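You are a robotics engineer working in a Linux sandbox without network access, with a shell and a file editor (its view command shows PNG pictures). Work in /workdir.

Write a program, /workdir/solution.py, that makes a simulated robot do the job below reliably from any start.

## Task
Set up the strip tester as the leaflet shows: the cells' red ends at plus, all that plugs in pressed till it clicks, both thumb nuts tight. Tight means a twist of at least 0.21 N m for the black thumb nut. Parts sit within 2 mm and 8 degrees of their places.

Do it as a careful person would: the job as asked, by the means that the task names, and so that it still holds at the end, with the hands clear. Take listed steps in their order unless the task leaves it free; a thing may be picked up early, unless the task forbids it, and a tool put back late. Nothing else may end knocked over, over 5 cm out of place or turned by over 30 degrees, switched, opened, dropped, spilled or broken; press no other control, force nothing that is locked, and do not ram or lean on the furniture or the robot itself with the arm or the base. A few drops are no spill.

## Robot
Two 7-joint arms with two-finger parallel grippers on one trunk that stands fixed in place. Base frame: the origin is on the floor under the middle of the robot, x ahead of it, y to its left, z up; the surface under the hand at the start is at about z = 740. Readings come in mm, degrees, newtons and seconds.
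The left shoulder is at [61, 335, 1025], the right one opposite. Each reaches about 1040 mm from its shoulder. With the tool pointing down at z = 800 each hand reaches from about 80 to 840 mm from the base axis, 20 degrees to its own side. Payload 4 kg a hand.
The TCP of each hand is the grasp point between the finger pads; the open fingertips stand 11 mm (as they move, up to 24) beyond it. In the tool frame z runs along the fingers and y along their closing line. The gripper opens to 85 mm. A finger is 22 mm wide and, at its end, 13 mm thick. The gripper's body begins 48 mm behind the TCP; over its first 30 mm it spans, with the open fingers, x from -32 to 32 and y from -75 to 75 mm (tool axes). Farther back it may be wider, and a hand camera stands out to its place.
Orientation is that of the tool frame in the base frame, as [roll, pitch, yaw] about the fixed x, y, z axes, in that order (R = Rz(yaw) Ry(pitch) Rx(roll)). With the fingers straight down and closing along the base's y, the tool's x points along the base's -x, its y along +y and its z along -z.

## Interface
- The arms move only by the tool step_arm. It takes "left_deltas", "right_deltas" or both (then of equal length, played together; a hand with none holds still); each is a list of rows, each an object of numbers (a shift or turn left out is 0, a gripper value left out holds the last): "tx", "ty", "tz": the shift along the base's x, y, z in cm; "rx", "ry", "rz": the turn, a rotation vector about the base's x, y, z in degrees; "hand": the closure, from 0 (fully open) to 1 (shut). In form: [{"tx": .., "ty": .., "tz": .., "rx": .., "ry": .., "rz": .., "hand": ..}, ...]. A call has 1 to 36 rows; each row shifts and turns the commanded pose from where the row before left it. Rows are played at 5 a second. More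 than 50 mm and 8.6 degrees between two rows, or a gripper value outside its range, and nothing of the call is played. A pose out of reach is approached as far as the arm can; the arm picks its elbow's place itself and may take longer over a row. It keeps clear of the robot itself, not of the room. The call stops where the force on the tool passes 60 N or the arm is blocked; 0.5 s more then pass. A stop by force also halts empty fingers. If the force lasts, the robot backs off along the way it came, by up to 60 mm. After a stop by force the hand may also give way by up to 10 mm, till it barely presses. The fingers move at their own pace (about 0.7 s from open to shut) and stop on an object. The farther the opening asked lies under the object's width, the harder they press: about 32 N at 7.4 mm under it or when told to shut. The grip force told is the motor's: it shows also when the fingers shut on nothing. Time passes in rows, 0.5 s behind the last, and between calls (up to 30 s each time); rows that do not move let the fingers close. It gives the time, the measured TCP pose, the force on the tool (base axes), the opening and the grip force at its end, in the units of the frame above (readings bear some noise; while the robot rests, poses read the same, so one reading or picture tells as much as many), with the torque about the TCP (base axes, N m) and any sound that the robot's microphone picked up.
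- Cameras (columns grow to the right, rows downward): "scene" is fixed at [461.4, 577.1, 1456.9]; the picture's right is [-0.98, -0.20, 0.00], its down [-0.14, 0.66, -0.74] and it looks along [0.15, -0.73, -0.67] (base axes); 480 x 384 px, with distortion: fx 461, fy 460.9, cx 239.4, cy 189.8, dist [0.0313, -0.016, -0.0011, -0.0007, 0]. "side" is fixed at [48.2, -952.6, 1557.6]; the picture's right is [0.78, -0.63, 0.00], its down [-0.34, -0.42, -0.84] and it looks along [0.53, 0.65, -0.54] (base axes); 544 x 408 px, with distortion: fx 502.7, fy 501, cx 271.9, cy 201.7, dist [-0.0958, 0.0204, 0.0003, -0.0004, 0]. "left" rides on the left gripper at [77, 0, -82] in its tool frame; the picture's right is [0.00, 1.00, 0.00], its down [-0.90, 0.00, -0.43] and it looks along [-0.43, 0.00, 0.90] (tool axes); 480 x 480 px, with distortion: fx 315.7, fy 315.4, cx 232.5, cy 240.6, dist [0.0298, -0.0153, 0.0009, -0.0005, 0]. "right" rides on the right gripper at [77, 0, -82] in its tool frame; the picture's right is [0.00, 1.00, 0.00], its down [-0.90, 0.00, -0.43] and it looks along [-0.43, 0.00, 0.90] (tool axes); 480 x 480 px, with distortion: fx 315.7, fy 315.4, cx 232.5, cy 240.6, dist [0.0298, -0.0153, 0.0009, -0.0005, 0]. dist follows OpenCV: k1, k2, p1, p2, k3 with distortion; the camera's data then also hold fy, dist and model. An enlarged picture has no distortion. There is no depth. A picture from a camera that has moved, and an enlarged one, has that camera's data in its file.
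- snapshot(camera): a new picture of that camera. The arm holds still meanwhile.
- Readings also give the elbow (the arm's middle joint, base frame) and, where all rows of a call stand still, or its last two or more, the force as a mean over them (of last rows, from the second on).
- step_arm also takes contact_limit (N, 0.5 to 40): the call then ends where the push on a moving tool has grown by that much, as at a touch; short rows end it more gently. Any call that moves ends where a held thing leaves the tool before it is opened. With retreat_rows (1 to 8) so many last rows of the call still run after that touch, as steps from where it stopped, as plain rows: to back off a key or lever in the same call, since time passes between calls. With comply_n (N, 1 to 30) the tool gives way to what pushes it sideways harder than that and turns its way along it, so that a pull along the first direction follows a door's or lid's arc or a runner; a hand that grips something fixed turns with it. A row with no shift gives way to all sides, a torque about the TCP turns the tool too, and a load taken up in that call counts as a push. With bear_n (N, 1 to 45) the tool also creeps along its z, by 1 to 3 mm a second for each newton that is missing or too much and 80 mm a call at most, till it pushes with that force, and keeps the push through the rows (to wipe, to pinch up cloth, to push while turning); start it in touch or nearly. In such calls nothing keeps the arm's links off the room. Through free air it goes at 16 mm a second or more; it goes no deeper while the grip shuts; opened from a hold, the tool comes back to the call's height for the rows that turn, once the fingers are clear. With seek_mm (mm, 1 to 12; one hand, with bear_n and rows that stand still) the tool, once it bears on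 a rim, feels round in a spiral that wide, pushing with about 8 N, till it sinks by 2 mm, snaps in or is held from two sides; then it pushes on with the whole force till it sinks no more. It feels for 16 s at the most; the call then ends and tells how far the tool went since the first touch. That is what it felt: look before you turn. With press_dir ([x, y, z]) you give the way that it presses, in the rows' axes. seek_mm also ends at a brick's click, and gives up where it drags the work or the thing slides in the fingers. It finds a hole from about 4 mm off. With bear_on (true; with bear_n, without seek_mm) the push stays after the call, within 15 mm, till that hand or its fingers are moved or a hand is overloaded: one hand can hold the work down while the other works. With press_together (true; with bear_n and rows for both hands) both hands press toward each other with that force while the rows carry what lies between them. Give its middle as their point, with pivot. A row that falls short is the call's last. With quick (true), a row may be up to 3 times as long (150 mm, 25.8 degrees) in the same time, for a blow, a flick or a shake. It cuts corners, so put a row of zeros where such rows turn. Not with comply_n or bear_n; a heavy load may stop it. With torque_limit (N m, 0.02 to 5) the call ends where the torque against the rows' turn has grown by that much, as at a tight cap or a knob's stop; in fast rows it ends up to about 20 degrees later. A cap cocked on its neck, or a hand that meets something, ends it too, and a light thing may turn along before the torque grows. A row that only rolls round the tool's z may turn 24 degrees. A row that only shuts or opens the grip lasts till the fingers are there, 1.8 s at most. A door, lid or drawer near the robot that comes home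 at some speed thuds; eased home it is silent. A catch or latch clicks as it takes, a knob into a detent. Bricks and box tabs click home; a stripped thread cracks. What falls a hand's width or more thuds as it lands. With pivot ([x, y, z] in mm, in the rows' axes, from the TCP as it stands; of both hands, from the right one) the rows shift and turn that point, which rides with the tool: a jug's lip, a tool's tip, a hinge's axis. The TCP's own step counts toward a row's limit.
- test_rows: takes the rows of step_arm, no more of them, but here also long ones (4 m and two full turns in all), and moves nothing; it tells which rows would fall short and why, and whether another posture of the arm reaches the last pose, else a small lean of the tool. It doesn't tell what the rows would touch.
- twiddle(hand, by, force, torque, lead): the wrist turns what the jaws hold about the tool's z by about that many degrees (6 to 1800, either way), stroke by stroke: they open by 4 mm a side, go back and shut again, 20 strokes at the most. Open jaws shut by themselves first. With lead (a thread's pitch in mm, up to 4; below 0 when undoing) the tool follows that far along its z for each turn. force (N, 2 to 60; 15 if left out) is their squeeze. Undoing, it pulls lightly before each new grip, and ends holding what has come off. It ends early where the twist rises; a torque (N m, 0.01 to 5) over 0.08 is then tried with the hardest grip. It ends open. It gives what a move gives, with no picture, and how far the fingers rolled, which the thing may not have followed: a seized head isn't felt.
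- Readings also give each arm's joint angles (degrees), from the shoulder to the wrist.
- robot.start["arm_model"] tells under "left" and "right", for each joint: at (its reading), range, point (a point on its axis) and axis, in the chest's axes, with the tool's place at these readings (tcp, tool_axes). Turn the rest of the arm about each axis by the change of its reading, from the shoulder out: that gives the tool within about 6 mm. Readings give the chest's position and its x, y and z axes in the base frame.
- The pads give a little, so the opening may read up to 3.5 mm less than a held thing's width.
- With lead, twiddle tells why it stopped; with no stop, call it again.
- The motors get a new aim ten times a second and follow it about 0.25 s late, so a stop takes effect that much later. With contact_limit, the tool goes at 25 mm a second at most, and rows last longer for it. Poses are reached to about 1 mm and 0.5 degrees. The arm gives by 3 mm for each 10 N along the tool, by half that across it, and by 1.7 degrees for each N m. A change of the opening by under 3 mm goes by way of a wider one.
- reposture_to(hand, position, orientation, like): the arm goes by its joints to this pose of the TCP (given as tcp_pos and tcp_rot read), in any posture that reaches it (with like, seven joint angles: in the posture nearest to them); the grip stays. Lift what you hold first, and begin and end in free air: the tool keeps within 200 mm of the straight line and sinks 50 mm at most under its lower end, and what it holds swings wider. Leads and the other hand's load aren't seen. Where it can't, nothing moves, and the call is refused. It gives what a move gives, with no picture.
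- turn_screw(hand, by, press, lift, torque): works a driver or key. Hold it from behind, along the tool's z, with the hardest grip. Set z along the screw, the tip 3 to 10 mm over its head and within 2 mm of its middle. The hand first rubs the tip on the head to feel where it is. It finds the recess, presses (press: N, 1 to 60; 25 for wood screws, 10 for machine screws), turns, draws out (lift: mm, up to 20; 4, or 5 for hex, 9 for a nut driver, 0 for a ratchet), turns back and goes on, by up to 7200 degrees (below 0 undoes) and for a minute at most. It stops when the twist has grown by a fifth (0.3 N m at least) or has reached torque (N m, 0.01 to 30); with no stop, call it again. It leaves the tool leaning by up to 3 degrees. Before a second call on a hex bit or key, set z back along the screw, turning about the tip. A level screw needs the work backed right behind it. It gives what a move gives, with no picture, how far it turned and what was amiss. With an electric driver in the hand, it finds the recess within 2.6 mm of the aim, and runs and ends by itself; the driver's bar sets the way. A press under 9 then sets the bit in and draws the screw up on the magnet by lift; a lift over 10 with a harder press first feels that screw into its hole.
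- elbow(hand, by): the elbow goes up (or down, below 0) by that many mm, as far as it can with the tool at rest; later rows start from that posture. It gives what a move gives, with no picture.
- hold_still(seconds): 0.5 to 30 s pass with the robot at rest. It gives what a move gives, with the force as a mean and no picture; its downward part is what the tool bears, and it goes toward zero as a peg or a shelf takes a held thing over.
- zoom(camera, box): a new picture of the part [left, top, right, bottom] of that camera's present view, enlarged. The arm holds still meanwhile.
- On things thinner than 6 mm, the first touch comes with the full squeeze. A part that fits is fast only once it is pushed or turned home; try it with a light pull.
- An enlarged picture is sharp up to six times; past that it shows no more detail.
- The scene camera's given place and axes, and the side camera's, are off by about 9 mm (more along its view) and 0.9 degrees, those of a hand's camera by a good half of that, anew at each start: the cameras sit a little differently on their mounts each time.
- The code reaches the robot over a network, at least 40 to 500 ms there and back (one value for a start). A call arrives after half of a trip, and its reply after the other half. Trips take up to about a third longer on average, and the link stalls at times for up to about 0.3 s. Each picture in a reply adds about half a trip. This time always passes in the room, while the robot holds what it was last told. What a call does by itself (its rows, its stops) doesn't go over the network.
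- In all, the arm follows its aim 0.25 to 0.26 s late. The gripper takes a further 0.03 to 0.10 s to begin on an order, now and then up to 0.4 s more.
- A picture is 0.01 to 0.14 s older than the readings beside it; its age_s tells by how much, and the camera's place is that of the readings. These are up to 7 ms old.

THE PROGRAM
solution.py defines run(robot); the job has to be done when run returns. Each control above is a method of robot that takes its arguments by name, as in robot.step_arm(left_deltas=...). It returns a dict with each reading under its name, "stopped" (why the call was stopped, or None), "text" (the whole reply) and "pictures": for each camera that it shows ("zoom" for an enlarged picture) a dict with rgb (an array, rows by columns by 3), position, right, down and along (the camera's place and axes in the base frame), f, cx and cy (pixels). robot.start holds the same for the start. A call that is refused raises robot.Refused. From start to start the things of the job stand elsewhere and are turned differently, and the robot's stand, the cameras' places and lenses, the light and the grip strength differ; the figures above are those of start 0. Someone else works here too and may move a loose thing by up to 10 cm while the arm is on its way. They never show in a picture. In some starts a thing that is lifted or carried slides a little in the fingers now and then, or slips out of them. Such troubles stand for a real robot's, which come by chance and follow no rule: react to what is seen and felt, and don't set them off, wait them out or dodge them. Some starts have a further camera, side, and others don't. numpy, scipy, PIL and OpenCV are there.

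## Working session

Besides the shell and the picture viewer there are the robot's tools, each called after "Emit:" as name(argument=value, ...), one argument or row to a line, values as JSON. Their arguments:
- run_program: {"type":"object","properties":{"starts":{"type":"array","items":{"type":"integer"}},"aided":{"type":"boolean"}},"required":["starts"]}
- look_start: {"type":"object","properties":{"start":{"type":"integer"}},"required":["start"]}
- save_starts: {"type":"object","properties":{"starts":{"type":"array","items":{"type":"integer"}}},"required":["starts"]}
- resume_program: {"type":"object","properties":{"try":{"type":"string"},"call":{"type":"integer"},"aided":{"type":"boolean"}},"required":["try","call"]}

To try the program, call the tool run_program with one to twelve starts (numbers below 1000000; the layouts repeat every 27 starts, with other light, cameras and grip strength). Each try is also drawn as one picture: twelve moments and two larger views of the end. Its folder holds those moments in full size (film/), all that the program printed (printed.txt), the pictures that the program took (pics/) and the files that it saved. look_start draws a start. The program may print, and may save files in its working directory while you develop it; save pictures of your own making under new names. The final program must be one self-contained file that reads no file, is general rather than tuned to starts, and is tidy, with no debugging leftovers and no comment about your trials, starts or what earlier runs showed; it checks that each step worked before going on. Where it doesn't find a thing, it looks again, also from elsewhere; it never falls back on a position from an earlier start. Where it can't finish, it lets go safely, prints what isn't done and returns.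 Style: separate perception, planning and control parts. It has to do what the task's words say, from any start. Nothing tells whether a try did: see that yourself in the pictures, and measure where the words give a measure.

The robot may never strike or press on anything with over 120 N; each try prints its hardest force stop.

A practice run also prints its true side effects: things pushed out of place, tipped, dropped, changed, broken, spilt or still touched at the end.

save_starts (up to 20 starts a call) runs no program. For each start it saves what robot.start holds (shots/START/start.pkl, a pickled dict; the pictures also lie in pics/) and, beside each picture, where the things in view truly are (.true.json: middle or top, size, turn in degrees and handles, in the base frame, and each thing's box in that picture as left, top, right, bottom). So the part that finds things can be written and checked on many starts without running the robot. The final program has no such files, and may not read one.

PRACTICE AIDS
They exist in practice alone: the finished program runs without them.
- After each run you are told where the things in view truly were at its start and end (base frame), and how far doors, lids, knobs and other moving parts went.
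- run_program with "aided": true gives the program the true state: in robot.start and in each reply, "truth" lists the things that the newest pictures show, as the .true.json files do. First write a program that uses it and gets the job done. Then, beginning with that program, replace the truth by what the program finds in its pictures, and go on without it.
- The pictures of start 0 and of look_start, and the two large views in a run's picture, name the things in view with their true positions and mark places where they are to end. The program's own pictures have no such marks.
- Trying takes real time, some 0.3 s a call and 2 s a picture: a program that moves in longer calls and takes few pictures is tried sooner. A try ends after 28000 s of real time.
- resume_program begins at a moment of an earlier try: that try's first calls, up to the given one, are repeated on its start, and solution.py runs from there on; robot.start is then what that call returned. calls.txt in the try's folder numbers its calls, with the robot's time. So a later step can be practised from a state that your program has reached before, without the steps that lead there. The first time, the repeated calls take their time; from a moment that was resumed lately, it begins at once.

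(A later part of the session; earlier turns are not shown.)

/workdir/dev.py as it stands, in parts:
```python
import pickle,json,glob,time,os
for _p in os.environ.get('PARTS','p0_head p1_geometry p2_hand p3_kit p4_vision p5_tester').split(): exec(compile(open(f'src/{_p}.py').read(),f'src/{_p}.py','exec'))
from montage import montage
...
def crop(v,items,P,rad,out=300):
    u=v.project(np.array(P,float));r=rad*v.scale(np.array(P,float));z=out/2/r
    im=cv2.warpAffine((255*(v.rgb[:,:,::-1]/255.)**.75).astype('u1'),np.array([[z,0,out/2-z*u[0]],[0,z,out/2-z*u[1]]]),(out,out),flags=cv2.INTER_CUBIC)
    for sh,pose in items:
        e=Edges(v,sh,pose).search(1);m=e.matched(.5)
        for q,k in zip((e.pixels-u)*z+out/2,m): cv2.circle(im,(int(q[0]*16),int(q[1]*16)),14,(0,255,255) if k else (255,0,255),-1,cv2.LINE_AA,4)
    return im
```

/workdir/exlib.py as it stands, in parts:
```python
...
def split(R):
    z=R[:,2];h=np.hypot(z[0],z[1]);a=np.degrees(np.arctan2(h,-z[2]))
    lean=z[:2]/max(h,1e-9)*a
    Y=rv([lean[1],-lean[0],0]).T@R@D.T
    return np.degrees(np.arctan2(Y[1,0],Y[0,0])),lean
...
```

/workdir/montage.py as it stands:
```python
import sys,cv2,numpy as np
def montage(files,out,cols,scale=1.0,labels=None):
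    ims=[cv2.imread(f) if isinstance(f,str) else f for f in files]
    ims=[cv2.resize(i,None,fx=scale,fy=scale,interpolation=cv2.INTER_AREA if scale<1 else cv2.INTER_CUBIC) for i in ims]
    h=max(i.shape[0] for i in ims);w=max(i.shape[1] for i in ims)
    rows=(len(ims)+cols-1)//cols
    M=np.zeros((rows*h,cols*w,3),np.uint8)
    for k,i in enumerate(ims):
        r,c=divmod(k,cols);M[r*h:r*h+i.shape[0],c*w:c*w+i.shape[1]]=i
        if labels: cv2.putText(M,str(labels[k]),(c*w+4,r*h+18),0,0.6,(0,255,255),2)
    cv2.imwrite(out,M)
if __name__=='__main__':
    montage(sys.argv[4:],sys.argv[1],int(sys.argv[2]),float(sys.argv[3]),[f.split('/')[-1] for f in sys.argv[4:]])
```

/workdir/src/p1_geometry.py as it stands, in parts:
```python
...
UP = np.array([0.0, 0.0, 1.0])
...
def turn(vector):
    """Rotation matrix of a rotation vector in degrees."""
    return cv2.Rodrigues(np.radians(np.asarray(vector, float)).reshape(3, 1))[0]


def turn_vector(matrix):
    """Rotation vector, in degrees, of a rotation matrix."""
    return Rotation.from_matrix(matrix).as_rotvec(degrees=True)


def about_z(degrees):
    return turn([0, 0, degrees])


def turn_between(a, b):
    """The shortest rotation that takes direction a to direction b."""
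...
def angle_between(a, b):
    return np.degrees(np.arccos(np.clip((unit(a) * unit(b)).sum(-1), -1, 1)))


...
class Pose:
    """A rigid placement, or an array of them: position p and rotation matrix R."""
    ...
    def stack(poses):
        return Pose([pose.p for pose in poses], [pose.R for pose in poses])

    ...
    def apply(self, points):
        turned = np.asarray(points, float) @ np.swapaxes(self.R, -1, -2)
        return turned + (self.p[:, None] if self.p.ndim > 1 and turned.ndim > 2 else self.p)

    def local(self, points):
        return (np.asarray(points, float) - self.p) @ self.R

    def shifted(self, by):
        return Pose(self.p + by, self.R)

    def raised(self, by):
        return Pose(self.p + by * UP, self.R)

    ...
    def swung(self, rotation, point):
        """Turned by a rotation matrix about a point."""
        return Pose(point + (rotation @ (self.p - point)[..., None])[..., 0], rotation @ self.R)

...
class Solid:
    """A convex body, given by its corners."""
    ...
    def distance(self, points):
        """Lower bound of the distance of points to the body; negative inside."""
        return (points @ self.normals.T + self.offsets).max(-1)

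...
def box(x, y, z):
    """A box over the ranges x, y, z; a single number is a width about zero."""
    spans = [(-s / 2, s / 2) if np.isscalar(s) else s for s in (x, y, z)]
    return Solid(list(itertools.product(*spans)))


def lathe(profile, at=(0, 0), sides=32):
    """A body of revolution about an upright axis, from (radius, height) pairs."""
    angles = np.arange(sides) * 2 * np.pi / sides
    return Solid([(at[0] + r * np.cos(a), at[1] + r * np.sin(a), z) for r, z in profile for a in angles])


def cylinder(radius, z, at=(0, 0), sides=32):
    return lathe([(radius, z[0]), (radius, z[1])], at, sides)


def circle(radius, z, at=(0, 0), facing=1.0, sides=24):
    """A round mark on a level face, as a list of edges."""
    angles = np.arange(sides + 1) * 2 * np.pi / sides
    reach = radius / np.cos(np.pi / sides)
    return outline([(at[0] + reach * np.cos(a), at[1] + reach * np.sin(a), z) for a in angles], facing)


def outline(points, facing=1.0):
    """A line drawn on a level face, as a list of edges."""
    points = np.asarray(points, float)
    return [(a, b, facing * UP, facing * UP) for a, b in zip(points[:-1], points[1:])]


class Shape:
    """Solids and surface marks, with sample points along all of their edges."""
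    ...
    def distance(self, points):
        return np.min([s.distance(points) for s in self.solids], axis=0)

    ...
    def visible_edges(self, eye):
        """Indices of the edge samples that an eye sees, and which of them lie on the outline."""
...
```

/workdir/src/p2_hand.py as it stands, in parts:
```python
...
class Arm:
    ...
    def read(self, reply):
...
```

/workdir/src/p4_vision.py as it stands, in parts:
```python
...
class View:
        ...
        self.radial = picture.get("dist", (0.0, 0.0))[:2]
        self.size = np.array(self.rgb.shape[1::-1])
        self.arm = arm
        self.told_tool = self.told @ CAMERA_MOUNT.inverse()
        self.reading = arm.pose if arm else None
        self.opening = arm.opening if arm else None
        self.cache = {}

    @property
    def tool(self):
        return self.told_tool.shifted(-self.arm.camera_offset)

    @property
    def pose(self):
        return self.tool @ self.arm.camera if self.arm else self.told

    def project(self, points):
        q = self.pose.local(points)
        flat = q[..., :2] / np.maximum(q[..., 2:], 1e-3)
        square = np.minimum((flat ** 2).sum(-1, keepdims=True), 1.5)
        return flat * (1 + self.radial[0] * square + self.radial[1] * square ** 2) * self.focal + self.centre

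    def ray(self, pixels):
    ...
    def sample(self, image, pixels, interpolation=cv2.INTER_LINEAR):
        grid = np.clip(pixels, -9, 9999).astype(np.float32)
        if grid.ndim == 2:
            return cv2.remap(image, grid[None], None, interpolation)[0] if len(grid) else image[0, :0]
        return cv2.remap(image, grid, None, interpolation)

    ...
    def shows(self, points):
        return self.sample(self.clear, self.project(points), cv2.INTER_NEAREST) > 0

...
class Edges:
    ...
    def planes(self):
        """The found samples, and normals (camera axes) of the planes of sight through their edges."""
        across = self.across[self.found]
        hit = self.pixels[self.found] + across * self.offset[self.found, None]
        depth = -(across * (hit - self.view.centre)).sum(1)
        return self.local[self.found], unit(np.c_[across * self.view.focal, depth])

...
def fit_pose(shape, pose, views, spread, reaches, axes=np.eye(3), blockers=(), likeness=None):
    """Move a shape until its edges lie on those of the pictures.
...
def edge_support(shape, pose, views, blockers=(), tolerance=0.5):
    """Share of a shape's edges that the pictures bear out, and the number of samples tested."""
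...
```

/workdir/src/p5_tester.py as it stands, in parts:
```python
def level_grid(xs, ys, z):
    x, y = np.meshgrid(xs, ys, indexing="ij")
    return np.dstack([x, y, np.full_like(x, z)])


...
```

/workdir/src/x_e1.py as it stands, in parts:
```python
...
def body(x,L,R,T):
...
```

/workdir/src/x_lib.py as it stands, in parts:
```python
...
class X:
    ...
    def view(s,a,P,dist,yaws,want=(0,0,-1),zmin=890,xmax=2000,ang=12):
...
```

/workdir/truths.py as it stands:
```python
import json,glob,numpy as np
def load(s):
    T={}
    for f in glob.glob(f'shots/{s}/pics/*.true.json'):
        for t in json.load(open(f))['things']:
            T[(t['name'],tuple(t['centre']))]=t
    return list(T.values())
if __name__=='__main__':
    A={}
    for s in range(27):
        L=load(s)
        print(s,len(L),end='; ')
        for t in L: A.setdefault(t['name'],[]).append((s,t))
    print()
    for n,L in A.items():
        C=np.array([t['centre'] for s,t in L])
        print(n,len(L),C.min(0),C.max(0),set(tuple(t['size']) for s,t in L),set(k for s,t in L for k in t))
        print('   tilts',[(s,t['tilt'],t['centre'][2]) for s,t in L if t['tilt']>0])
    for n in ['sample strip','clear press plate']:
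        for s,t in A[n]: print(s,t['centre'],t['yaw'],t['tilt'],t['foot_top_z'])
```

View /workdir/v/a.png

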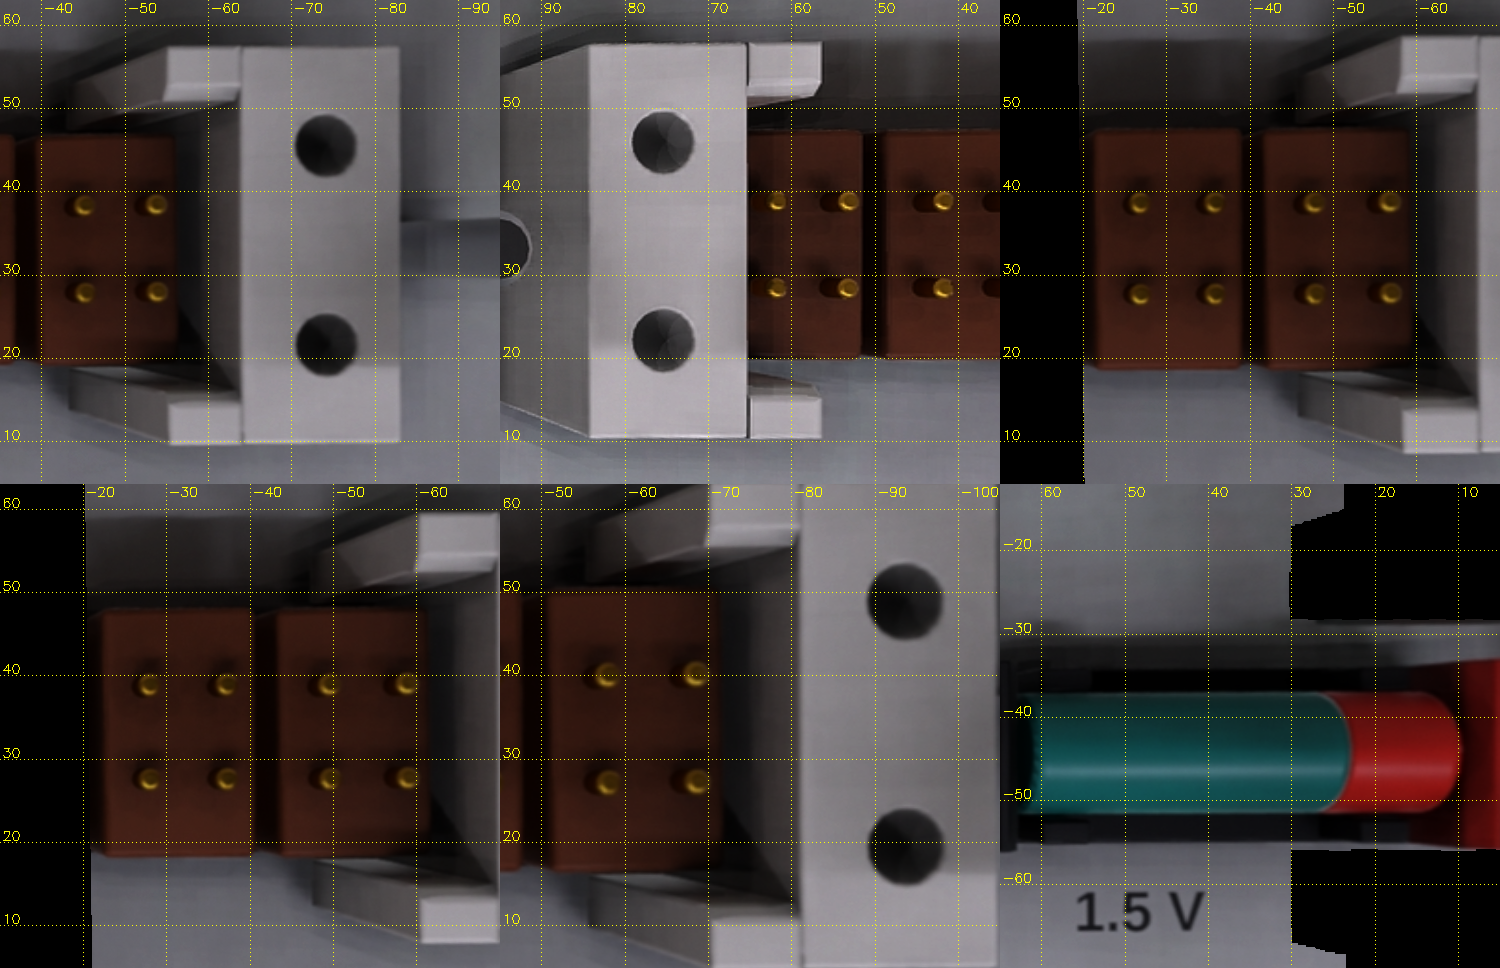

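```bash
cd /workdir && cat > src/p3_kit.py <<'E'
# ======================================================================================
# The kit: shapes of the tester and of its parts, and where the leaflet puts them
# ======================================================================================

TABLE = 740.0
DECK = TABLE + 34.0

# Places on the tester: x from its front to its back, y to the left, from the middle of the deck.
RAIL_X, ROW_X = 34.0, -44.0
SOCKETS = {"fuse": (ROW_X, -14), "relay": (ROW_X, -47), "green lamp": (ROW_X, -83), "red lamp": (ROW_X, -117)}
CELL_BAYS = (39.5, 105.5)
POST_HEIGHT = 57.0


def block_at(at, x, y, z):
    return box((at[0] - x / 2, at[0] + x / 2), (at[1] - y / 2, at[1] + y / 2), z)


def both_signs(*values):
    return list(itertools.product(*[(-value, value) for value in values]))


TESTER_MARKS = Shape([box(148, 276, (-34, 0)), block_at((RAIL_X, 0), 30.7, 125.8, (0, 8)),
                      block_at(SOCKETS["fuse"], 24.4, 14.5, (0, 8)), block_at(SOCKETS["relay"], 28.5, 22.5, (0, 8)),
                      cylinder(11.9, (0, 8), SOCKETS["green lamp"]), cylinder(11.9, (0, 8), SOCKETS["red lamp"]),
                      *[block_at((ROW_X, y - 29.1), 21.8, 2.5, (0, 15.5)) for y in CELL_BAYS]], creases=False)
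TESTER = Shape([*TESTER_MARKS.solids,
                *[block_at((0, y), 24, 22, (-34, -28)) for (y,) in both_signs(149)],
                *[cylinder(4, (0, POST_HEIGHT), (RAIL_X, y), 12) for (y,) in both_signs(104)],
                *[cylinder(3, (0, 9), (RAIL_X + x, y), 8) for x, y in both_signs(12, 74.5)],
                *[block_at((ROW_X, y), 22, 60, (0, 3)) for y in CELL_BAYS],
                *[block_at((ROW_X, y + 28), 22, 2.5, (0, 15.5)) for y in CELL_BAYS],
                *[block_at((ROW_X + x, bay + y), 4, 6, (0, 14)) for bay in CELL_BAYS for x, y in both_signs(8.5, 19)]],
               spacing=6, creases=False)


class Tint:
    """A range of colours: two colour differences and brightness, all relative to the tester's deck."""

    def __init__(self, red_green, yellow_blue, brightness):
        self.low, self.high = np.array([red_green, yellow_blue, brightness], np.float32).T

    def likeness(self, colours):
        r, g, b = np.moveaxis(colours, -1, 0)
        light = (r + g + b) / 3
        features = ((r - g) / (light + 0.1), ((r + g) / 2 - b) / (light + 0.1), light)
        off = sum(np.maximum(np.maximum(low - f, f - high), 0) ** 2 for f, low, high in zip(features, self.low, self.high))
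        return np.exp(-off / 0.1 ** 2)


class Pinch:
    """Two opposite faces that the fingers can hold: the axis between them and the box that they bound."""

    def __init__(self, axis, solid):
        self.axis = axis
        self.low, self.high = solid.corners.min(0), solid.corners.max(0)


class Kind:
    """A sort of part or fixture.

    tints pairs colour ranges with points inside it, turns lists the rotations that leave it alike,
    rests the ways that it lies when put down, and tumbles those that it may take after a fall.
    """

    def __init__(self, name, shape, tints=(), turns=((0, 0, 0), (0, 0, 180)), pinches=(), tumbles=(), perches=()):
        self.name, self.shape, self.pinches = name, shape, pinches
        self.tints = [(tint, np.array(points, float)) for tint, points in tints]
        self.turns = Pose.stack([Pose(R=turn(vector)) for vector in turns])
        self.rests = [self.resting((0, 0, 0))] + [self.resting(vector, lift) for vector, lift in perches]
        self.tumbles = [self.resting(vector) for vector in tumbles]

    def resting(self, vector, lift=0.0):
        """The pose, turned so, in which its lowest point is lift over the table and its middle over the origin."""
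        R = turn(vector)
        return Pose([*-(R @ self.shape.centre)[:2], TABLE + lift - (self.shape.corners @ R[2]).min()], R)


def inside(x, y, z):
    return list(itertools.product(x, y, z))


def plug_in(name, body, plug, tint, extras=(), marks=()):
    """A box on a plug."""
    half, middle = body.corners.max(0)[:2] - 3.5, body.centre[2]
    return Kind(name, Shape([body, plug, *extras], marks), [(tint, inside((-half[0], 0, half[0]), (-half[1], half[1]), [middle]))],
                pinches=[Pinch(0, body), Pinch(1, body)], tumbles=[(90, 0, 0), (0, 90, 0), (180, 0, 0)])


def lamp(name, tint):
    dome = [(9.7 * np.cos(a), 19.3 + 9.7 * np.sin(a)) for a in np.radians([0, 22, 45, 67, 85])]
    return Kind(name, Shape([lathe([(9.7, 7), *dome], sides=24), cylinder(7, (0, 7), sides=16)], creases=False),
                [(tint, inside((-4, 4), (-4, 4), (12, 19)))], ROUND, [Pinch(1, box(0.1, 19.4, (7, 21)))], [(90, 0, 0)])


def wheel(name, radius, bore, height, tints):
    marks = circle(bore, height) + circle(bore, 0, facing=-1)
    flips = [turn_vector(turn(vector) @ Pose(R=turn([180, 0, 0])).R) for vector in ROUND]
    kind = Kind(name, Shape([cylinder(radius, (-height / 2, height / 2))], [(a - [0, 0, height / 2], b - [0, 0, height / 2], *n) for a, b, *n in marks]),
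                tints, ROUND + flips, [Pinch(1, box(0.1, 2 * radius, height))], [(90, 0, 0)])
    return kind


ROUND = [(0, 0, angle) for angle in range(0, 360, 15)]
ANY = Tint((-9, 9), (-9, 9), (0, 9))
WHITE = Tint((-0.08, 0.08), (-0.08, 0.12), (0.7, 2))

BLOCK = plug_in("probe block", box(30, 18, (7, 20)), box(21, 12, (0, 7)), Tint((0.25, 0.8), (0.15, 0.65), (0.2, 0.75)),
                [cylinder(1.25, (20, 25), at, 6) for at in both_signs(5.5, 4.5)])
RELAY = plug_in("relay", box(28, 21, (7, 38)), box(20, 14, (0, 7)), Tint((-0.7, -0.2), (-1.3, -0.5), (0.2, 0.8)))
FUSE = plug_in("fuse", box(24, 12, (7, 29)), box(17, 7, (0, 7)), Tint((0.05, 0.5), (0.55, 1.5), (0.3, 1.1)))
GREEN_LAMP = lamp("green lamp", Tint((-1.5, -0.55), (0, 0.6), (0.2, 0.8)))
RED_LAMP = lamp("red lamp", Tint((0.8, 2.2), (0.3, 1.2), (0.2, 0.8)))
NUT = wheel("thumb nut", 13.8, 4.2, 15, [(Tint((-0.15, 0.15), (-0.15, 0.15), (0, 0.42)), inside((-6, 6), (-6, 6), [0]))])
SLEEVE = wheel("sleeve", 8.6, 5, 33, [(Tint((-0.3, 0.1), (-0.35, 0.15), (0.2, 1.5)), inside((-4.5, 4.5), (-4.5, 4.5), [15]))])
STOP = Kind("end stop",
            Shape([box((-5, 14), 48, (0, 32)), box((-14, -5), (17.5, 24), (0, 32)), box((-14, -5), (-24, -17.5), (0, 32))],
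                  [edge for y in (-12, 12) for z, facing in ((32, 1), (0, -1)) for edge in circle(3.7, z, (4.5, y), facing)]),
            [(WHITE, inside((0, 9), (-20, -4, 4, 20), [30]))], [(0, 0, 0)],
            [Pinch(1, box(28, 48, (0, 32))), Pinch(0, box((-5, 14), 12, (0, 32)))], [(0, 90, 0), (0, -90, 0), (90, 0, 0), (-90, 0, 0)])
BOARDS = np.arange(-2.5, 3) * 21
STRIP = Kind("sample strip",
             Shape([box(126, 34, (0, 3.6))], [e for x in BOARDS[1:] for e in outline([(x - 10.5, -14, 3.6), (x - 10.5, 14, 3.6)])][:0]),
             [(Tint((-0.12, 0.03), (-0.2, 0.03), (0.55, 1.3)), inside(BOARDS, (-10, 0, 10), [3.6]))], [(0, 0, 0)],
             [Pinch(1, box(110, 34, (0, 3.6)))], [],
             [((0, 0, 0), 12), ((0, 0, 0), 5), ((0, 9, 0), 0), ((20, 0, 0), 0)])
PLATE = Kind("press plate", Shape([box(238, 48, (0, 8))], [e for x in (-104, 104) for e in circle(5, 8, (x, 0))]),
             [(Tint((-0.3, 0), (-0.3, 0.03), (0.5, 1.4)), inside((-90, -45, 0, 45, 90), (-15, 15), [4]))],
             pinches=[Pinch(1, box(120, 48, (0, 8)))], perches=[((0, 0, 0), 12), ((0, 4, 0), 0), ((22, 0, 0), 0)])


def rod(radius, x):
    return Solid(cylinder(radius, x, sides=24).corners[:, ::-1])


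CELL = Kind("cell", Shape([rod(7, (-25, 25))]),
            [(Tint((-1.2, -0.35), (-0.6, -0.1), (0.2, 0.9)), inside((-20, -10, 0, 7), (-2, 2), [0])),
             (Tint((0.6, 2.2), (0.2, 1.2), (0.2, 0.9)), inside((17, 21), (-2, 2), [0]))],
            [(angle, 0, 0) for angle in range(0, 360, 15)], [Pinch(1, box(50, 14, 0.1))], perches=[((0, 0, 0), 4)])

HOLDERS = [Kind("cell holder", Shape([box(90, 68, (0, 4)), *[block_at((x, y), 4, 6, (4, 12)) for x in (-34.5, -15.5, 15.5, 34.5) for y in (-20, 20)]], creases=False),
                [(WHITE, inside((-40, 0, 40), (-30, 30), [4]))]),
           Kind("strip holder", Shape([box(40, 144, (0, 4)), box(12, 124, (4, 12))], creases=False), [(WHITE, inside((-15, 15), (-68, 68), [4]))]),
           Kind("plate holder", Shape([box(32, 180, (0, 4)), block_at((0, -60), 30, 10, (4, 12)), block_at((0, 60), 30, 10, (4, 12))], creases=False),
                [(Tint((-0.25, 0.08), (-0.25, 0.12), (0.6, 2)), inside([0], (-75, -30, 30, 75), [4]))])]


def place(x, y, z, heading=0):
    return Pose([x, y, z], about_z(heading))


# The leaflet's steps in their order; each lists kinds and their places on the tester.
LEAFLET = [[(BLOCK, place(RAIL_X, y, 1)) for y in BOARDS],
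           [(STOP, place(RAIL_X, 70 * side, 0, 90 * side)) for side in (-1, 1)],
           [(STRIP, place(RAIL_X, 0, 26, -90))],
           [(SLEEVE, place(RAIL_X, y, 16.5)) for y in (-104, 104)],
           [(PLATE, place(RAIL_X, 0, 33, 90))],
           [(NUT, place(RAIL_X, y, 48.5)) for y in (-104, 104)],
           [(CELL, place(ROW_X, y, 10, -90)) for y in CELL_BAYS],
           [(kind, place(*SOCKETS[kind.name], 1)) for kind in (FUSE, RELAY)],
           [(kind, place(*SOCKETS[kind.name], 1)) for kind in (GREEN_LAMP, RED_LAMP)]]
E
cat > src/p6_parts.py <<'E'
def white_balance(views, tester):
    """Take the colour of the tester's deck as white for each hand's camera."""
    bare = tester.apply(level_grid(np.arange(-22, 12, 4), np.arange(-125, 126, 10), 0).reshape(-1, 3))
    for arm in dict.fromkeys(view.arm for view in views):
        samples = [v.sample(v.rgb, v.project(bare))[v.shows(bare)] for v in views if v.arm is arm]
        arm.white = np.median(np.vstack(samples), 0).astype(np.float32)


class Levels:
    """Edges and colours of several views, laid over each other on level planes.

    Only what really lies at a plane's height comes out sharp on it.
    """

    BINS = 8

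    def __init__(self, views, centre, half, cell=1.5):
        self.cell = cell
        self.xs, self.ys = (c + np.arange(-int(h / cell), int(h / cell) + 1) * cell for c, h in zip(centre, half))
        self.base = TABLE + 15
        self.flat = [self.flatten(view) for view in views]
        self.cache = {}

    def flatten(self, view):
        """The view's edge directions, colours and cover on the base plane."""
        grid = level_grid(self.xs, self.ys, self.base)
        pixels, eye = view.project(grid), view.pose.p
        cover = view.sample(view.clear, pixels, cv2.INTER_NEAREST) * (angle_between(grid - eye, -UP) < 56)
        cover = cv2.erode(cover.astype(np.float32), np.ones((5, 5)))
        blur = 0.45 * self.cell * view.focal[0] / (eye[2] - self.base)
        colours = view.sample(cv2.GaussianBlur(view.colours, (0, 0), blur), pixels)
        channels = cv2.transform(colours, np.float32([[1 / 3, 1 / 3, 1 / 3], [1, -1, 0], [0.5, 0.5, -1]]))
        dx, dy = cv2.Sobel(channels, -1, 0, 1, scale=0.25), cv2.Sobel(channels, -1, 1, 0, scale=0.25)
        xx, yy, xy = (cv2.transform(p, np.ones((1, 3), np.float32)) for p in (dx * dx, dy * dy, dx * dy))
        contrast = np.sqrt(xx + yy) / (channels[..., 0] + 0.25) + 1e-6
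        strength = contrast / (contrast + 0.06) * (contrast / cv2.dilate(contrast, np.ones((3, 3))))
        weight = strength / (xx + yy + 1e-9)
        return eye, np.dstack([(xx - yy) * weight, 2 * xy * weight, colours, np.ones_like(xx)]) * cover[..., None]

    def remember(self, key, make):
        if key not in self.cache:
            self.cache[key] = make()
        return self.cache[key]

    def plane(self, z):
        def make():
            total = 0.0
            for eye, image in self.flat:
                zoom = (eye[2] - self.base) / (eye[2] - z)
                row, column = (eye[:2] - [self.xs[0], self.ys[0]]) / self.cell * (1 - zoom)
                total = total + cv2.warpAffine(image, np.array([[zoom, 0, column], [0, zoom, row]]), image.shape[1::-1],
                                               flags=cv2.INTER_LINEAR | cv2.WARP_INVERSE_MAP)
            return total[..., :2] / (total[..., 5:] + 0.3), total[..., 2:5] / (total[..., 5:] + 1e-3)
        return self.remember(z, make)

    def edges(self, z, direction):
        """How strongly an edge runs near each cell, across the direction of that bin, from 0 to 100."""
        def make():
            angle = 2 * np.pi * direction / self.BINS
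            response = self.plane(z)[0] @ np.float32([np.cos(angle), np.sin(angle)])
            return (100 * (response + cv2.dilate(response, np.ones((3, 3)))) / 2).astype(np.int16)
        return self.remember((z, direction), make)

    def tint(self, z, tint):
        return self.remember((z, tint), lambda: (100 * tint.likeness(cv2.blur(self.plane(z)[1], (3, 3)))).astype(np.int16))

    def mean(self, maps, points):
        """For every cell, the mean of the maps at the points' offsets from it, from 0 to 1."""
        total = np.zeros((len(self.xs), len(self.ys)), np.int16)
        for image, shift in zip(maps, np.round(points[:, :2] / self.cell).astype(int)):
            target, source = (tuple(slice(max(-k, 0), max(n - max(k, 0), 0)) for k, n in zip(s, total.shape)) for s in (shift, -shift))
            total[target] += image[source]
        return total * np.float32(0.01 / len(points))

    def match(self, kind, pose):
        """How well a part in this pose fits when its middle is moved over each cell."""
        shape = kind.shape
        index = shape.visible_edges(pose.local(pose.apply(shape.centre) + 3000 * UP))[0]
        index = index[np.abs(shape.tangents[index] @ pose.R[2]) < 0.6]
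        points, tangents = pose.apply(shape.points[index]), shape.tangents[index] @ pose.R.T
        angles = np.arctan2(tangents[:, 0], -tangents[:, 1])
        order = np.argsort(np.arctan2(*pose.local(points)[:, 1::-1].T))[np.linspace(0, len(index) - 1, 56).astype(int)]
        bins = np.round(angles[order] / np.pi * self.BINS).astype(int) % self.BINS
        score = self.mean([self.edges(3 * round(p[2] / 3), b) for p, b in zip(points[order], bins)], points[order])
        for tint, points in kind.tints:
            points = pose.apply(points)
            score *= 0.1 + 0.9 * self.mean([self.tint(3 * round(p[2] / 3), tint) for p in points], points)
        return score

    def candidates(self, kind, rests, count):
        """The likeliest poses of such a part, as (score, pose)."""
        poses = []
        for rest in rests:
            alike = [Pose(R=rest.R @ R @ rest.R.T) for R in kind.turns.R]
            period = min([p.heading % 360 for p in alike if p.tilt < 1 and abs(p.heading) > 1] + [360])
            step = min(15, 250 / kind.shape.radius)
            poses += [Pose(R=about_z(a)) @ rest for a in np.linspace(0, period, int(period / step + 0.9), endpoint=False)]
        best, which = np.zeros((len(self.xs), len(self.ys)), np.float32), np.zeros((len(self.xs), len(self.ys)), int)
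        for k, pose in enumerate(poses):
            score = self.match(kind, pose)
            which[score > best] = k
            np.maximum(best, score, out=best)
        peaks = np.argwhere((best == cv2.dilate(best, np.ones((9, 9)))) & (best > 0.08))
        peaks = peaks[np.argsort(-best[tuple(peaks.T)])[:count]]
        return [(best[i, j], poses[which[i, j]].shifted([self.xs[i], self.ys[j], 0])) for i, j in peaks]
E
python3 - <<'E'
s=open('/workdir/src/p4_vision.py').read()
s=s.replace('''    @property
    def channels(self):''','''    @property
    def colours(self):
        """The picture, with the colour of the tester's deck as (1, 1, 1)."""
        return self.remember("colours", lambda: self.rgb / self.arm.white)

    @property
    def channels(self):''')
open('/workdir/src/p4_vision.py','w').write(s)
s=open('/workdir/dev.py').read()
s=s.replace("p4_vision p5_tester'","p4_vision p5_tester p6_parts'")
open('/workdir/dev.py','w').write(s)
E
cat > t_det.py <<'E'
exec(open('dev.py').read())
import sys
from truths import load
NAMES={'probe block':'brown probe block','end stop':'white end stop','sample strip':'sample strip','sleeve':'spacer sleeve','press plate':'clear press plate','thumb nut':'black thumb nut','cell':'teal round cell'}
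KINDS={}
for st in LEAFLET:
    for k,_ in st:KINDS[k]=KINDS.get(k,0)+1
if __name__=='__main__':
  for k in sys.argv[1:]:
    s,T,arms,V=pickle.load(open(f'cal/{k}.pkl','rb'));V=[v for v in V if v.tag=='survey'];white_balance(V,T);t0=time.time()
    L=Levels(V,T.apply([-30,0,0]),(320,500));print('layout',s,time.time()-t0,[a.white for a in arms.values()])
    for kind,n in [*KINDS.items(),*[(h,1) for h in HOLDERS]]:
        t0=time.time();C=L.candidates(kind,kind.rests,n+3);tr=[t for t in load(s) if t['name']==NAMES.get(kind.name)]
        def d(p):
            c=p.apply(kind.shape.centre)
            return ('*' if min(np.hypot(*(c[:2]-t['centre'][:2])) for t in tr)<6 else '') if tr else str((c-T.p)[:2].astype(int))
        print(f'  {kind.name:13s} {time.time()-t0:.1f}s',' '.join(f'{sc:.2f}{d(p)}' for sc,p in C))
E
export OMP_NUM_THREADS=1 OPENBLAS_NUM_THREADS=1; python3 t_det.py 0 2 >/tmp/a & python3 t_det.py 7 9; wait; cat /tmp/a
```

```text
layout 7 2.024129867553711 [array([147., 146., 144.], dtype=float32), array([170., 171., 172.], dtype=float32)]
  probe block   0.8s 0.50* 0.49* 0.49* 0.48* 0.48* 0.42* 0.17 0.17 0.16
  end stop      1.5s 0.50* 0.48* 0.45 0.42 0.25
  sample strip  9.8s 0.46 0.46 0.45 0.44
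  sleeve        0.4s 0.57* 0.54* 0.41 0.40 0.34
  press plate   9.5s 0.38 0.38 0.38 0.38
  thumb nut     0.0s 0.55* 0.54* 0.21 0.19 0.18
  cell          1.5s 0.55* 0.50*
  fuse          0.4s 0.52[-155 -352] 0.10[-50 201]
  relay         0.5s 0.62[-92 -71] 0.14[-175  369] 0.09[-89 -89]
  green lamp    0.1s 0.54[-269 -194]
  red lamp      0.0s 0.61[ 130 -295] 0.34[ 247 -463] 0.26[ 241 -448] 0.13[ -73 -202]
  cell holder   0.8s 0.56[-149 -214] 0.27[ 180 -119] 0.25[157 373] 0.25[ 180 -110]
  strip holder  0.9s 0.42[-209 -431] 0.42[-209 -394] 0.35[-209 -361] 0.33[-140  -74]
  plate holder  1.1s 0.53[-140  139] 0.38[-214 -415] 0.37[-140  174] 0.36[-214 -424]
layout 9 1.7620165348052979 [array([156., 149., 147.], dtype=float32), array([159., 156., 156.], dtype=float32)]
  probe block   0.7s 0.49* 0.47* 0.45* 0.45* 0.42* 0.36* 0.18 0.17 0.16
  end stop      1.2s 0.50* 0.47* 0.44 0.24 0.24
  sample strip  8.8s 0.45 0.45 0.45* 0.41
  sleeve        0.2s 0.56* 0.54* 0.40 0.39 0.34
  press plate   8.4s 0.60* 0.48 0.42 0.42
  thumb nut     0.0s 0.55* 0.54* 0.22 0.20 0.20
  cell          1.3s 0.56* 0.49*
  fuse          0.4s 0.49[-245 -271] 0.14[ 76 163] 0.09[ 234 -490] 0.08[ -94 -428]
  relay         0.5s 0.53[-112 -292] 0.15[-175  369] 0.11[ -92 -292] 0.11[ -88 -299]
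  green lamp    0.1s 0.52[-265   52]
  red lamp      0.1s 0.69[-208  -52] 0.30[ 249 -458] 0.26[ 244 -445] 0.16[  58 -221]
  cell holder   0.8s 0.57[-149 -214] 0.23[159 370] 0.23[ 147 -379] 0.23[ 148 -305]
  strip holder  0.9s 0.49[-140  -74] 0.42[-209 -395] 0.40[-209 -431] 0.36[-209 -359]
  plate holder  1.1s 0.42[-139  139] 0.38[-214 -415] 0.38[120 -65] 0.37[120 -13]
layout 0 2.0534331798553467 [array([147., 150., 149.], dtype=float32), array([152., 148., 143.], dtype=float32)]
  probe block   0.8s 0.52* 0.47* 0.47* 0.47* 0.46* 0.45* 0.19 0.18 0.17
  end stop      1.3s 0.52* 0.47* 0.44 0.41 0.24
  sample strip  10.3s 0.49* 0.47 0.45 0.42
  sleeve        0.4s 0.50* 0.48* 0.41 0.36 0.34
  press plate   9.3s 0.57* 0.45 0.43 0.40
  thumb nut     0.0s 0.54* 0.51* 0.22 0.21 0.19
  cell          1.4s 0.57* 0.54* 0.10 0.08
  fuse          0.4s 0.53[-224  -91] 0.10[-55 204] 0.09[-77 292]
  relay         0.5s 0.58[-98 -35] 0.16[-176  369] 0.12[-80 -44]
  green lamp    0.1s 0.59[ -53 -271] 0.11[243 -68]
  red lamp      0.1s 0.66[ -88 -106] 0.13[ 240 -445] 0.13[-221 -148] 0.12[ 246 -457]
  cell holder   0.8s 0.59[-149 -214] 0.25[157 372] 0.23[ -97 -100] 0.23[175  88]
  strip holder  0.9s 0.52[-139  -74] 0.40[-209 -431] 0.40[-208 -395] 0.34[-209 -361]
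  plate holder  1.1s 0.42[-139  139] 0.39[-214 -415] 0.37[-205 -412] 0.35[-205 -400]
layout 2 1.873185157775879 [array([159., 152., 147.], dtype=float32), array([164., 159., 157.], dtype=float32)]
  probe block   0.7s 0.48* 0.48* 0.48* 0.44* 0.44* 0.43* 0.23 0.23 0.19
  end stop      1.1s 0.52* 0.48* 0.42 0.26 0.25
  sample strip  8.8s 0.44* 0.43 0.43 0.42
  sleeve        0.2s 0.57* 0.51* 0.41 0.41 0.36
  press plate   8.6s 0.57* 0.45 0.38 0.37
  thumb nut     0.0s 0.57* 0.57* 0.20 0.19 0.19
  cell          1.4s 0.57* 0.50* 0.09 0.08 0.08
  fuse          0.4s 0.49[-241  200] 0.16[ 16 275] 0.09[ -94 -429] 0.09[ -83 -429]
  relay         0.5s 0.62[-242 -237] 0.14[-175  368]
  green lamp    0.0s 0.60[ -92 -204]
  red lamp      0.1s 0.65[-149 -307] 0.22[ 244 -447] 0.17[ 252 -462] 0.13[-175 -232]
  cell holder   0.7s 0.56[-149 -214] 0.29[-125 -102] 0.27[-125  -93] 0.24[-97 -88]
  strip holder  0.9s 0.55[-140  -75] 0.39[-209 -394] 0.39[-209 -432] 0.35[-209 -406]
  plate holder  1.2s 0.40[-139  140] 0.39[-145  -91] 0.36[-145  -57] 0.35[-214 -415]
```

```bash
cd /workdir && python3 - <<'E'
s=open('src/p6_parts.py').read()
a=s.index('    def tint(self, z, tint):');b=s.index('    def mean(self')
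s=s[:a]+'''    def tint(self, z, tint):
        """How well the colours near each cell fit a tint, from 0 to 100."""
        def make():
            field, colours = self.plane(z)
            likeness = tint.likeness(cv2.blur(colours, (3, 3)))
            if tint.printed:
                likeness *= np.minimum(cv2.blur(np.linalg.norm(field, axis=2), (9, 9)) / tint.printed, 1) ** 2
            return (100 * likeness).astype(np.int16)
        return self.remember((z, tint), make)

'''+s[b:]
a=s.index('    def match(self')
s=s[:a]+'''    def match(self, kind, pose, index):
        """How well a part in this pose fits when its middle is moved over each cell; index picks its edges."""
        def level(point):
            return 3 * round(point[2] / 3)

        score = 1.0
        for group in index:
            points, along = pose.apply(kind.shape.points[group]), kind.shape.tangents[group] @ pose.R.T
            bins = np.round(np.arctan2(along[:, 0], -along[:, 1]) / np.pi * self.BINS).astype(int) % self.BINS
            score = score * np.maximum(self.mean([self.edges(level(p), b) for p, b in zip(points, bins)], points), 0)
        score = np.sqrt(score)
        for tint, points in kind.tints:
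            points = pose.apply(points)
            score *= 0.1 + 0.9 * self.mean([self.tint(level(p), tint) for p in points], points)
        return score

    def candidates(self, kind, rests, count):
        """The likeliest poses of such a part, as (score, pose)."""
        shape, poses = kind.shape, []
        best, which = np.zeros((2, len(self.xs), len(self.ys)), np.float32)
        for rest in rests:
            index = shape.visible_edges(rest.local(rest.apply(shape.centre) + 3000 * UP))[0]
            along = np.abs(shape.tangents[index] @ rest.R.T)
            groups = [index[(along.argmax(1) == axis) & (along[:, 2] < 0.6)] for axis in (0, 1)]
            groups = [group[np.linspace(0, len(group) - 1, 20).astype(int)] for group in groups]
            alike = [Pose(R=rest.R @ R @ rest.R.T) for R in kind.looks.R]
            period = min([p.heading % 360 for p in alike if p.tilt < 1 and abs(p.heading) > 1] + [360])
            for heading in np.linspace(0, period, int(period / min(15, 280 / shape.radius) + 0.9), endpoint=False):
                poses.append(Pose(R=about_z(heading)) @ rest)
                score = self.match(kind, poses[-1], groups)
                np.copyto(which, len(poses) - 1, where=score > best)
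                np.maximum(best, score, out=best)
        apart = np.ones((int(max(12, shape.radius / 3) / self.cell) | 1,) * 2)
        peaks = np.argwhere((best == cv2.dilate(best, apart)) & (best > 0.12))
        peaks = peaks[np.argsort(-best[tuple(peaks.T)])[:count]]
        return [(best[i, j], poses[int(which[i, j])].shifted([self.xs[i], self.ys[j], 0])) for i, j in peaks]


class Part:
    """A thing of some kind, with its pose in the base frame."""

    def __init__(self, kind, pose, score=1.0):
        self.kind, self.pose, self.score = kind, pose, score

    @property
    def centre(self):
        return self.pose.apply(self.kind.shape.centre)

    @property
    def placed(self):
        return self.kind.shape, self.pose

    def overlaps(self, other):
        return any(a.kind.shape.distance(a.pose.local(b.pose.apply(b.kind.core))).min() < -1.5
                   for a, b in ((self, other), (other, self)))


def views_of(part, views, most=6):
    """The views that show most of a part from not too far aside."""
    corners = part.pose.apply(part.kind.core)
    ranked = [(view.shows(corners).mean() * np.cos(np.radians(angle_between(view.pose.p - part.centre, UP))), view) for view in views]
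    return [view for merit, view in sorted(ranked, key=lambda pair: -pair[0])[:most] if merit > 0.35]


def colour_fit(part, views):
    """How well the pictures show the part's colours where it should be, from 0 to 1."""
    fit = 1.0
    for tint, points in part.kind.tints:
        points = part.pose.apply(points)
        colours = [view.sample(cv2.blur(view.colours, (3, 3)), view.project(points))[view.shows(points)] for view in views]
        fit *= tint.likeness(np.vstack(colours)).sum() / max(sum(map(len, colours)), 1)
    return fit


def settle(part, views, blockers):
    """Refine a rough pose from several views and score it. A part that lies nearly flat is laid flat."""
    kind, views = part.kind, views_of(part, views)
    if len(views) < 2:
        return Part(kind, part.pose, 0.0)
    free = [4, 4, 4, 8, 8, 8] if kind.perches else [3, 3, 1, 2, 2, 8]
    pose = fit_pose(kind.shape, part.pose, views, free, (4, 3, 2, 1.5) if kind.perches else (2, 1.5), blockers=blockers)
    flat = laid_flat(kind, pose)
    pose = fit_pose(kind.shape, flat or pose, views, [2, 2, 0, 0, 0, 4] if flat else free, (1.2, 1), blockers=blockers)
    part = Part(kind, pose)
    part.edge, part.colour = edge_support(kind.shape, pose, views, blockers, 0.7)[0], colour_fit(part, views)
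    part.score = part.edge * (0.3 + 0.7 * part.colour)
    return part


def laid_flat(kind, pose):
    """The nearest pose in which the part rests level on the table, or None if it is not close to one."""
    centre = pose.apply(kind.shape.centre)
    for rest in [kind.rests[0], *kind.tumbles]:
        ups = (kind.turns.R @ rest.R[2]) @ pose.R.T
        up = ups[ups[:, 2].argmax()]
        lift = rest.apply(kind.shape.centre)[2] - centre[2]
        if abs(lift) < 1.5 and np.radians(angle_between(up, UP)) * kind.shape.radius < 2.0:
            return pose.swung(turn_between(up, UP), centre).raised(lift)
    return None


def find_parts(views, centre, half, wanted, known, tumbled=False):
    """Look in a region for the wanted numbers of parts, by kind, apart from the known things."""
    levels, found = Levels(views, centre, half), []
    blockers = [thing.placed for thing in known if thing.kind is TESTER]
    for kind, count in wanted.items():
        rough = levels.candidates(kind, kind.rests + kind.tumbles * tumbled, count + 3)
        for score, pose in rough:
            if score > 0.55 * rough[min(count, len(rough)) - 1][0]:
                found.append(settle(Part(kind, pose), views, blockers))
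                found[-1].rough = score
    find_parts.all = found
    parts = []
    for part in sorted(found, key=lambda p: -p.score):
        room = sum(p.kind is part.kind for p in parts) < wanted[part.kind]
        if room and part.score > 0.3 and not any(part.overlaps(other) for other in parts + known):
            parts.append(part)
    return parts
'''
open('src/p6_parts.py','w').write(s)
s=open('src/p3_kit.py').read()
s=s.replace('''    def __init__(self, red_green, yellow_blue, brightness):
''','''    def __init__(self, red_green, yellow_blue, brightness, printed=0.0):
        self.printed = printed
''')
s=s.replace("(0.55, 1.3)), inside(BOARDS, (-10, 0, 10), [3.6])","(0.55, 1.3), 0.2), inside(BOARDS, (-8, 8), [3.6])")
s=s.replace('''        self.rests = [self''','''        self.looks, self.perches = self.turns, perches
        self.core = np.vstack([solid.centre + share * (solid.corners[::len(solid.corners) // 8] - solid.centre)
                               for solid in shape.solids[:3] for share in (0.15, 0.5, 0.85)])
        self.rests = [self''')
s=s.replace("PLATE = Kind(","STRIP.looks = BLOCK.turns\nPLATE = Kind(")
a=s.index("TESTER = Shape(");b=s.index("class Tint")
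t=s[a:b];s=s[:a]+"\n\n"+s[b:]
t=t.replace("TESTER = Shape(","TESTER = Kind('tester', Shape(").replace("creases=False)","creases=False))")
s=s.replace("def place(x,",t+"def place(x,")
open('src/p3_kit.py','w').write(s)
E
cat > t_det.py <<'E'
exec(open('dev.py').read())
import sys
from truths import load
NAMES={'probe block':'brown probe block','end stop':'white end stop','sample strip':'sample strip','sleeve':'spacer sleeve','press plate':'clear press plate','thumb nut':'black thumb nut','cell':'teal round cell'}
KINDS={}
for st in LEAFLET:
    for k,_ in st:KINDS[k]=KINDS.get(k,0)+1
if __name__=='__main__':
  for k in sys.argv[1:]:
    s,T,arms,V=pickle.load(open(f'cal/{k}.pkl','rb'));V=[v for v in V if v.tag=='survey'];white_balance(V,T);t0=time.time()
    W={**KINDS,**{h:1 for h in HOLDERS}}
    P=find_parts(V,T.apply([-30,0,0]),(320,500),W,[Part(TESTER,T)]);print('layout',s,len(P),round(time.time()-t0),end=': ')
    pickle.dump([(p.kind.name,p.pose.p,p.pose.R) for p in P],open(f'cal/parts{k}.pkl','wb'))
    for kind,n in W.items():
        tr=[t for t in load(s) if t['name']==NAMES.get(kind.name)];ps=[p for p in P if p.kind is kind]
        rest=[p for p in find_parts.all if p.kind is kind and not any(p.overlaps(q) for q in P)]
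        o=f'{kind.name[-6:]} {min([p.score for p in ps]+[9]):.2f}'+(f'/{max(p.score for p in rest):.2f}' if rest else '')
        if len(ps)<n:o+=' MISSING'
        for p in ps:
            if tr:
                t=min(tr,key=lambda t:np.linalg.norm(p.centre-t['centre']));e=p.centre-t['centre'];e[2]+=1.2*(kind is STRIP)
                dy=(p.pose.heading-t['yaw']+(90 if kind is BLOCK else 0)+90)%180-90 if kind not in(NUT,SLEEVE) else 0
                if np.linalg.norm(e)>1.6 or abs(dy)>2.5:o+=f' ERR{e.round(1)}{dy:.0f}(e{p.edge:.2f},c{p.colour:.2f},t{p.pose.tilt:.0f}/{t["tilt"]})'
        print(o,end='; ')
    print(flush=True)
E
export OMP_NUM_THREADS=1 OPENBLAS_NUM_THREADS=1; python3 t_det.py 0 1 2 3 4 5 6 >/tmp/a & python3 t_det.py 7 8 9 10 11 12; wait; cat /tmp/a
```

```text
layout 7 22 26:  block 0.72; d stop 0.78;  strip 0.72/0.47 ERR[-0.  -0.   1.8]-0(e0.72,c1.00,t1/0); sleeve 0.79/0.28;  plate 9.00/0.33 MISSING; mb nut 0.78; cell 0.67; fuse 0.45; relay 0.51; n lamp 0.79; d lamp 0.72/0.11; holder 0.71; holder 0.65/0.59; holder 0.71/0.36; 
layout 8 23 21:  block 0.72; d stop 0.79;  strip 0.70 ERR[-0.1  0.3  1.8]-0(e0.70,c1.00,t1/0); sleeve 0.68/0.37;  plate 0.87; mb nut 0.69; cell 0.64; fuse 0.47; relay 0.54; n lamp 0.79; d lamp 0.75; holder 0.65; holder 0.61/0.58; holder 0.67/0.45; 
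layout 9 23 19:  block 0.73; d stop 0.79;  strip 0.72/0.49; sleeve 0.72/0.35;  plate 0.92; mb nut 0.75; cell 0.60; fuse 0.40; relay 0.57; n lamp 0.74; d lamp 0.75; holder 0.64; holder 0.64/0.51; holder 0.58; 
layout 10 23 21:  block 0.64 ERR[ 0.1 -0.   2.2]0(e0.82,c1.00,t2/0); d stop 0.67;  strip 0.72 ERR[0.2 1.3 1.9]0(e0.72,c1.00,t0/0); sleeve 0.79/0.00;  plate 0.84; mb nut 0.76; cell 0.74 ERR[0.3 2.  0.9]-0(e0.78,c0.96,t2/3) ERR[-0.6  2.   0.3]0(e0.77,c0.94,t1/3); fuse 0.43; relay 0.41; n lamp 0.66; d lamp 0.75; holder 0.61; holder 0.64/0.62; holder 0.61/0.40; 
layout 11 23 23:  block 0.72; d stop 0.72/0.77;  strip 0.77/0.34; sleeve 0.73/0.00;  plate 0.72; mb nut 0.80; cell 0.60 ERR[1.6 1.8 1.3]-1(e0.67,c0.84,t10/128); fuse 0.38; relay 0.52; n lamp 0.79; d lamp 0.75; holder 0.62; holder 0.66/0.64; holder 0.56/0.38; 
layout 12 23 22:  block 0.77; d stop 0.81;  strip 0.74 ERR[0.1 0.9 1.9]0(e0.74,c1.00,t1/0); sleeve 0.77/0.00;  plate 0.79; mb nut 0.78; cell 0.74; fuse 0.57; relay 0.57; n lamp 0.77; d lamp 0.79; holder 0.64; holder 0.61/0.54; holder 0.60/0.40; 
layout 0 23 26:  block 0.76; d stop 0.87;  strip 0.73/0.48; sleeve 0.73/0.00;  plate 0.89; mb nut 0.71; cell 0.57; fuse 0.52; relay 0.55; n lamp 0.67; d lamp 0.81; holder 0.66; holder 0.63/0.58; holder 0.68/0.32; 
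layout 1 23 22:  block 0.63; d stop 0.76;  strip 0.74 ERR[0.1 0.3 1.9]-0(e0.74,c1.00,t2/0); sleeve 0.70/0.00;  plate 0.77; mb nut 0.62; cell 0.63; fuse 0.35; relay 0.42; n lamp 0.76; d lamp 0.70; holder 0.53; holder 0.58/0.35; holder 0.40; 
layout 2 23 18:  block 0.59; d stop 0.73;  strip 0.55/0.48 ERR[-8.  -0.4  3.4]2(e0.55,c0.98,t18/12); sleeve 0.75/0.26;  plate 0.83; mb nut 0.77; cell 0.62; fuse 0.48; relay 0.51; n lamp 0.77; d lamp 0.78; holder 0.66; holder 0.66/0.64; holder 0.59/0.35; 
layout 3 23 24:  block 0.66; d stop 0.77;  strip 0.57/0.45; sleeve 0.79/0.00;  plate 0.89; mb nut 0.76; cell 0.80; fuse 0.58; relay 0.55; n lamp 0.80; d lamp 0.70; holder 0.68; holder 0.65/0.53; holder 0.58; 
layout 4 23 22:  block 0.70; d stop 0.72;  strip 0.71 ERR[-0.6 -0.4  2.2]-0(e0.71,c1.00,t1/0); sleeve 0.78/0.00;  plate 0.74; mb nut 0.72; cell 0.64; fuse 0.42; relay 0.61; n lamp 0.70; d lamp 0.81; holder 0.70; holder 0.69/0.42; holder 0.46; 
layout 5 23 23:  block 0.64; d stop 0.84;  strip 0.71 ERR[ 0.  -0.5  2. ]0(e0.71,c1.00,t1/0); sleeve 0.73/0.00;  plate 0.83; mb nut 0.70; cell 0.56; fuse 0.68; relay 0.44; n lamp 0.42; d lamp 0.72; holder 0.63; holder 0.62/0.41; holder 0.51; 
layout 6 23 22:  block 0.71; d stop 0.86;  strip 0.73 ERR[-0.2  1.2  1.3]0(e0.73,c1.00,t0/0); sleeve 0.67/0.00;  plate 0.73; mb nut 0.71; cell 0.82; fuse 0.47; relay 0.46; n lamp 0.72; d lamp 0.89; holder 0.58; holder 0.68; holder 0.41; 
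```

```bash
cd /workdir && cat > t_det2.py <<'E'
exec(open('t_det.py').read().split("if __name__")[0])
o=[];lab=[]
for arg in sys.argv[1:]:
    k,name,n=arg.split(':');kind=eval(name)
    s,T,arms,V=pickle.load(open(f'cal/{k}.pkl','rb'));V=[v for v in V if v.tag=='survey'];white_balance(V,T)
    P=find_parts(V,T.apply([-30,0,0]),(320,500),{kind:KINDS.get(kind,1)},[Part(TESTER,T)])
    A=sorted(find_parts.all,key=lambda p:-p.score);print(arg,[(np.round([p.rough,p.edge,p.colour,p.pose.tilt],2),p.centre.round()) for p in A if p.score])
    p=A[int(n)];vs=views_of(p,V)[:4]
    for v in vs:o.append(crop(v,[p.placed],p.centre,kind.shape.radius*1.25+5,380));lab.append(arg)
    for _ in range(4-len(vs)):o.append(o[-1]*0);lab.append('')
montage(o,'v/a.png',4,1,lab)
E
python3 t_det2.py 7:PLATE:0 2:STRIP:0 11:STOP:1 1:FUSE:0
```

```text
7:PLATE:0 [(array([ 0.34,  0.69,  1.  , 18.82]), array([502., 230., 750.])), (array([ 0.26,  0.35,  0.95, 16.1 ]), array([655., 180., 753.])), (array([0.26, 0.31, 0.87, 9.59]), array([488.,  32., 751.])), (array([0.29, 0.3 , 0.89, 4.74]), array([489., -69., 744.]))]
2:STRIP:0 [(array([ 0.43,  0.55,  0.98, 17.87]), array([ 608., -151.,  747.])), (array([ 0.34,  0.49,  0.97, 12.52]), array([ 580., -106.,  740.])), (array([ 0.32,  0.48,  0.96, 12.5 ]), array([ 580., -124.,  740.])), (array([0.36, 0.46, 0.97, 9.71]), array([ 513., -428.,  752.]))]
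11:STOP:1 [(array([0.47, 0.87, 1.  , 0.  ]), array([712., 132., 756.])), (array([0.23, 0.77, 1.  , 0.  ]), array([666.,  26., 756.])), (array([0.3 , 0.72, 1.  , 0.  ]), array([945., 148., 756.])), (array([0.4 , 0.53, 1.  , 0.  ]), array([703., 131., 756.]))]
1:FUSE:0 [(array([0.44, 0.35, 0.99, 0.  ]), array([ 534., -174.,  755.]))]
```

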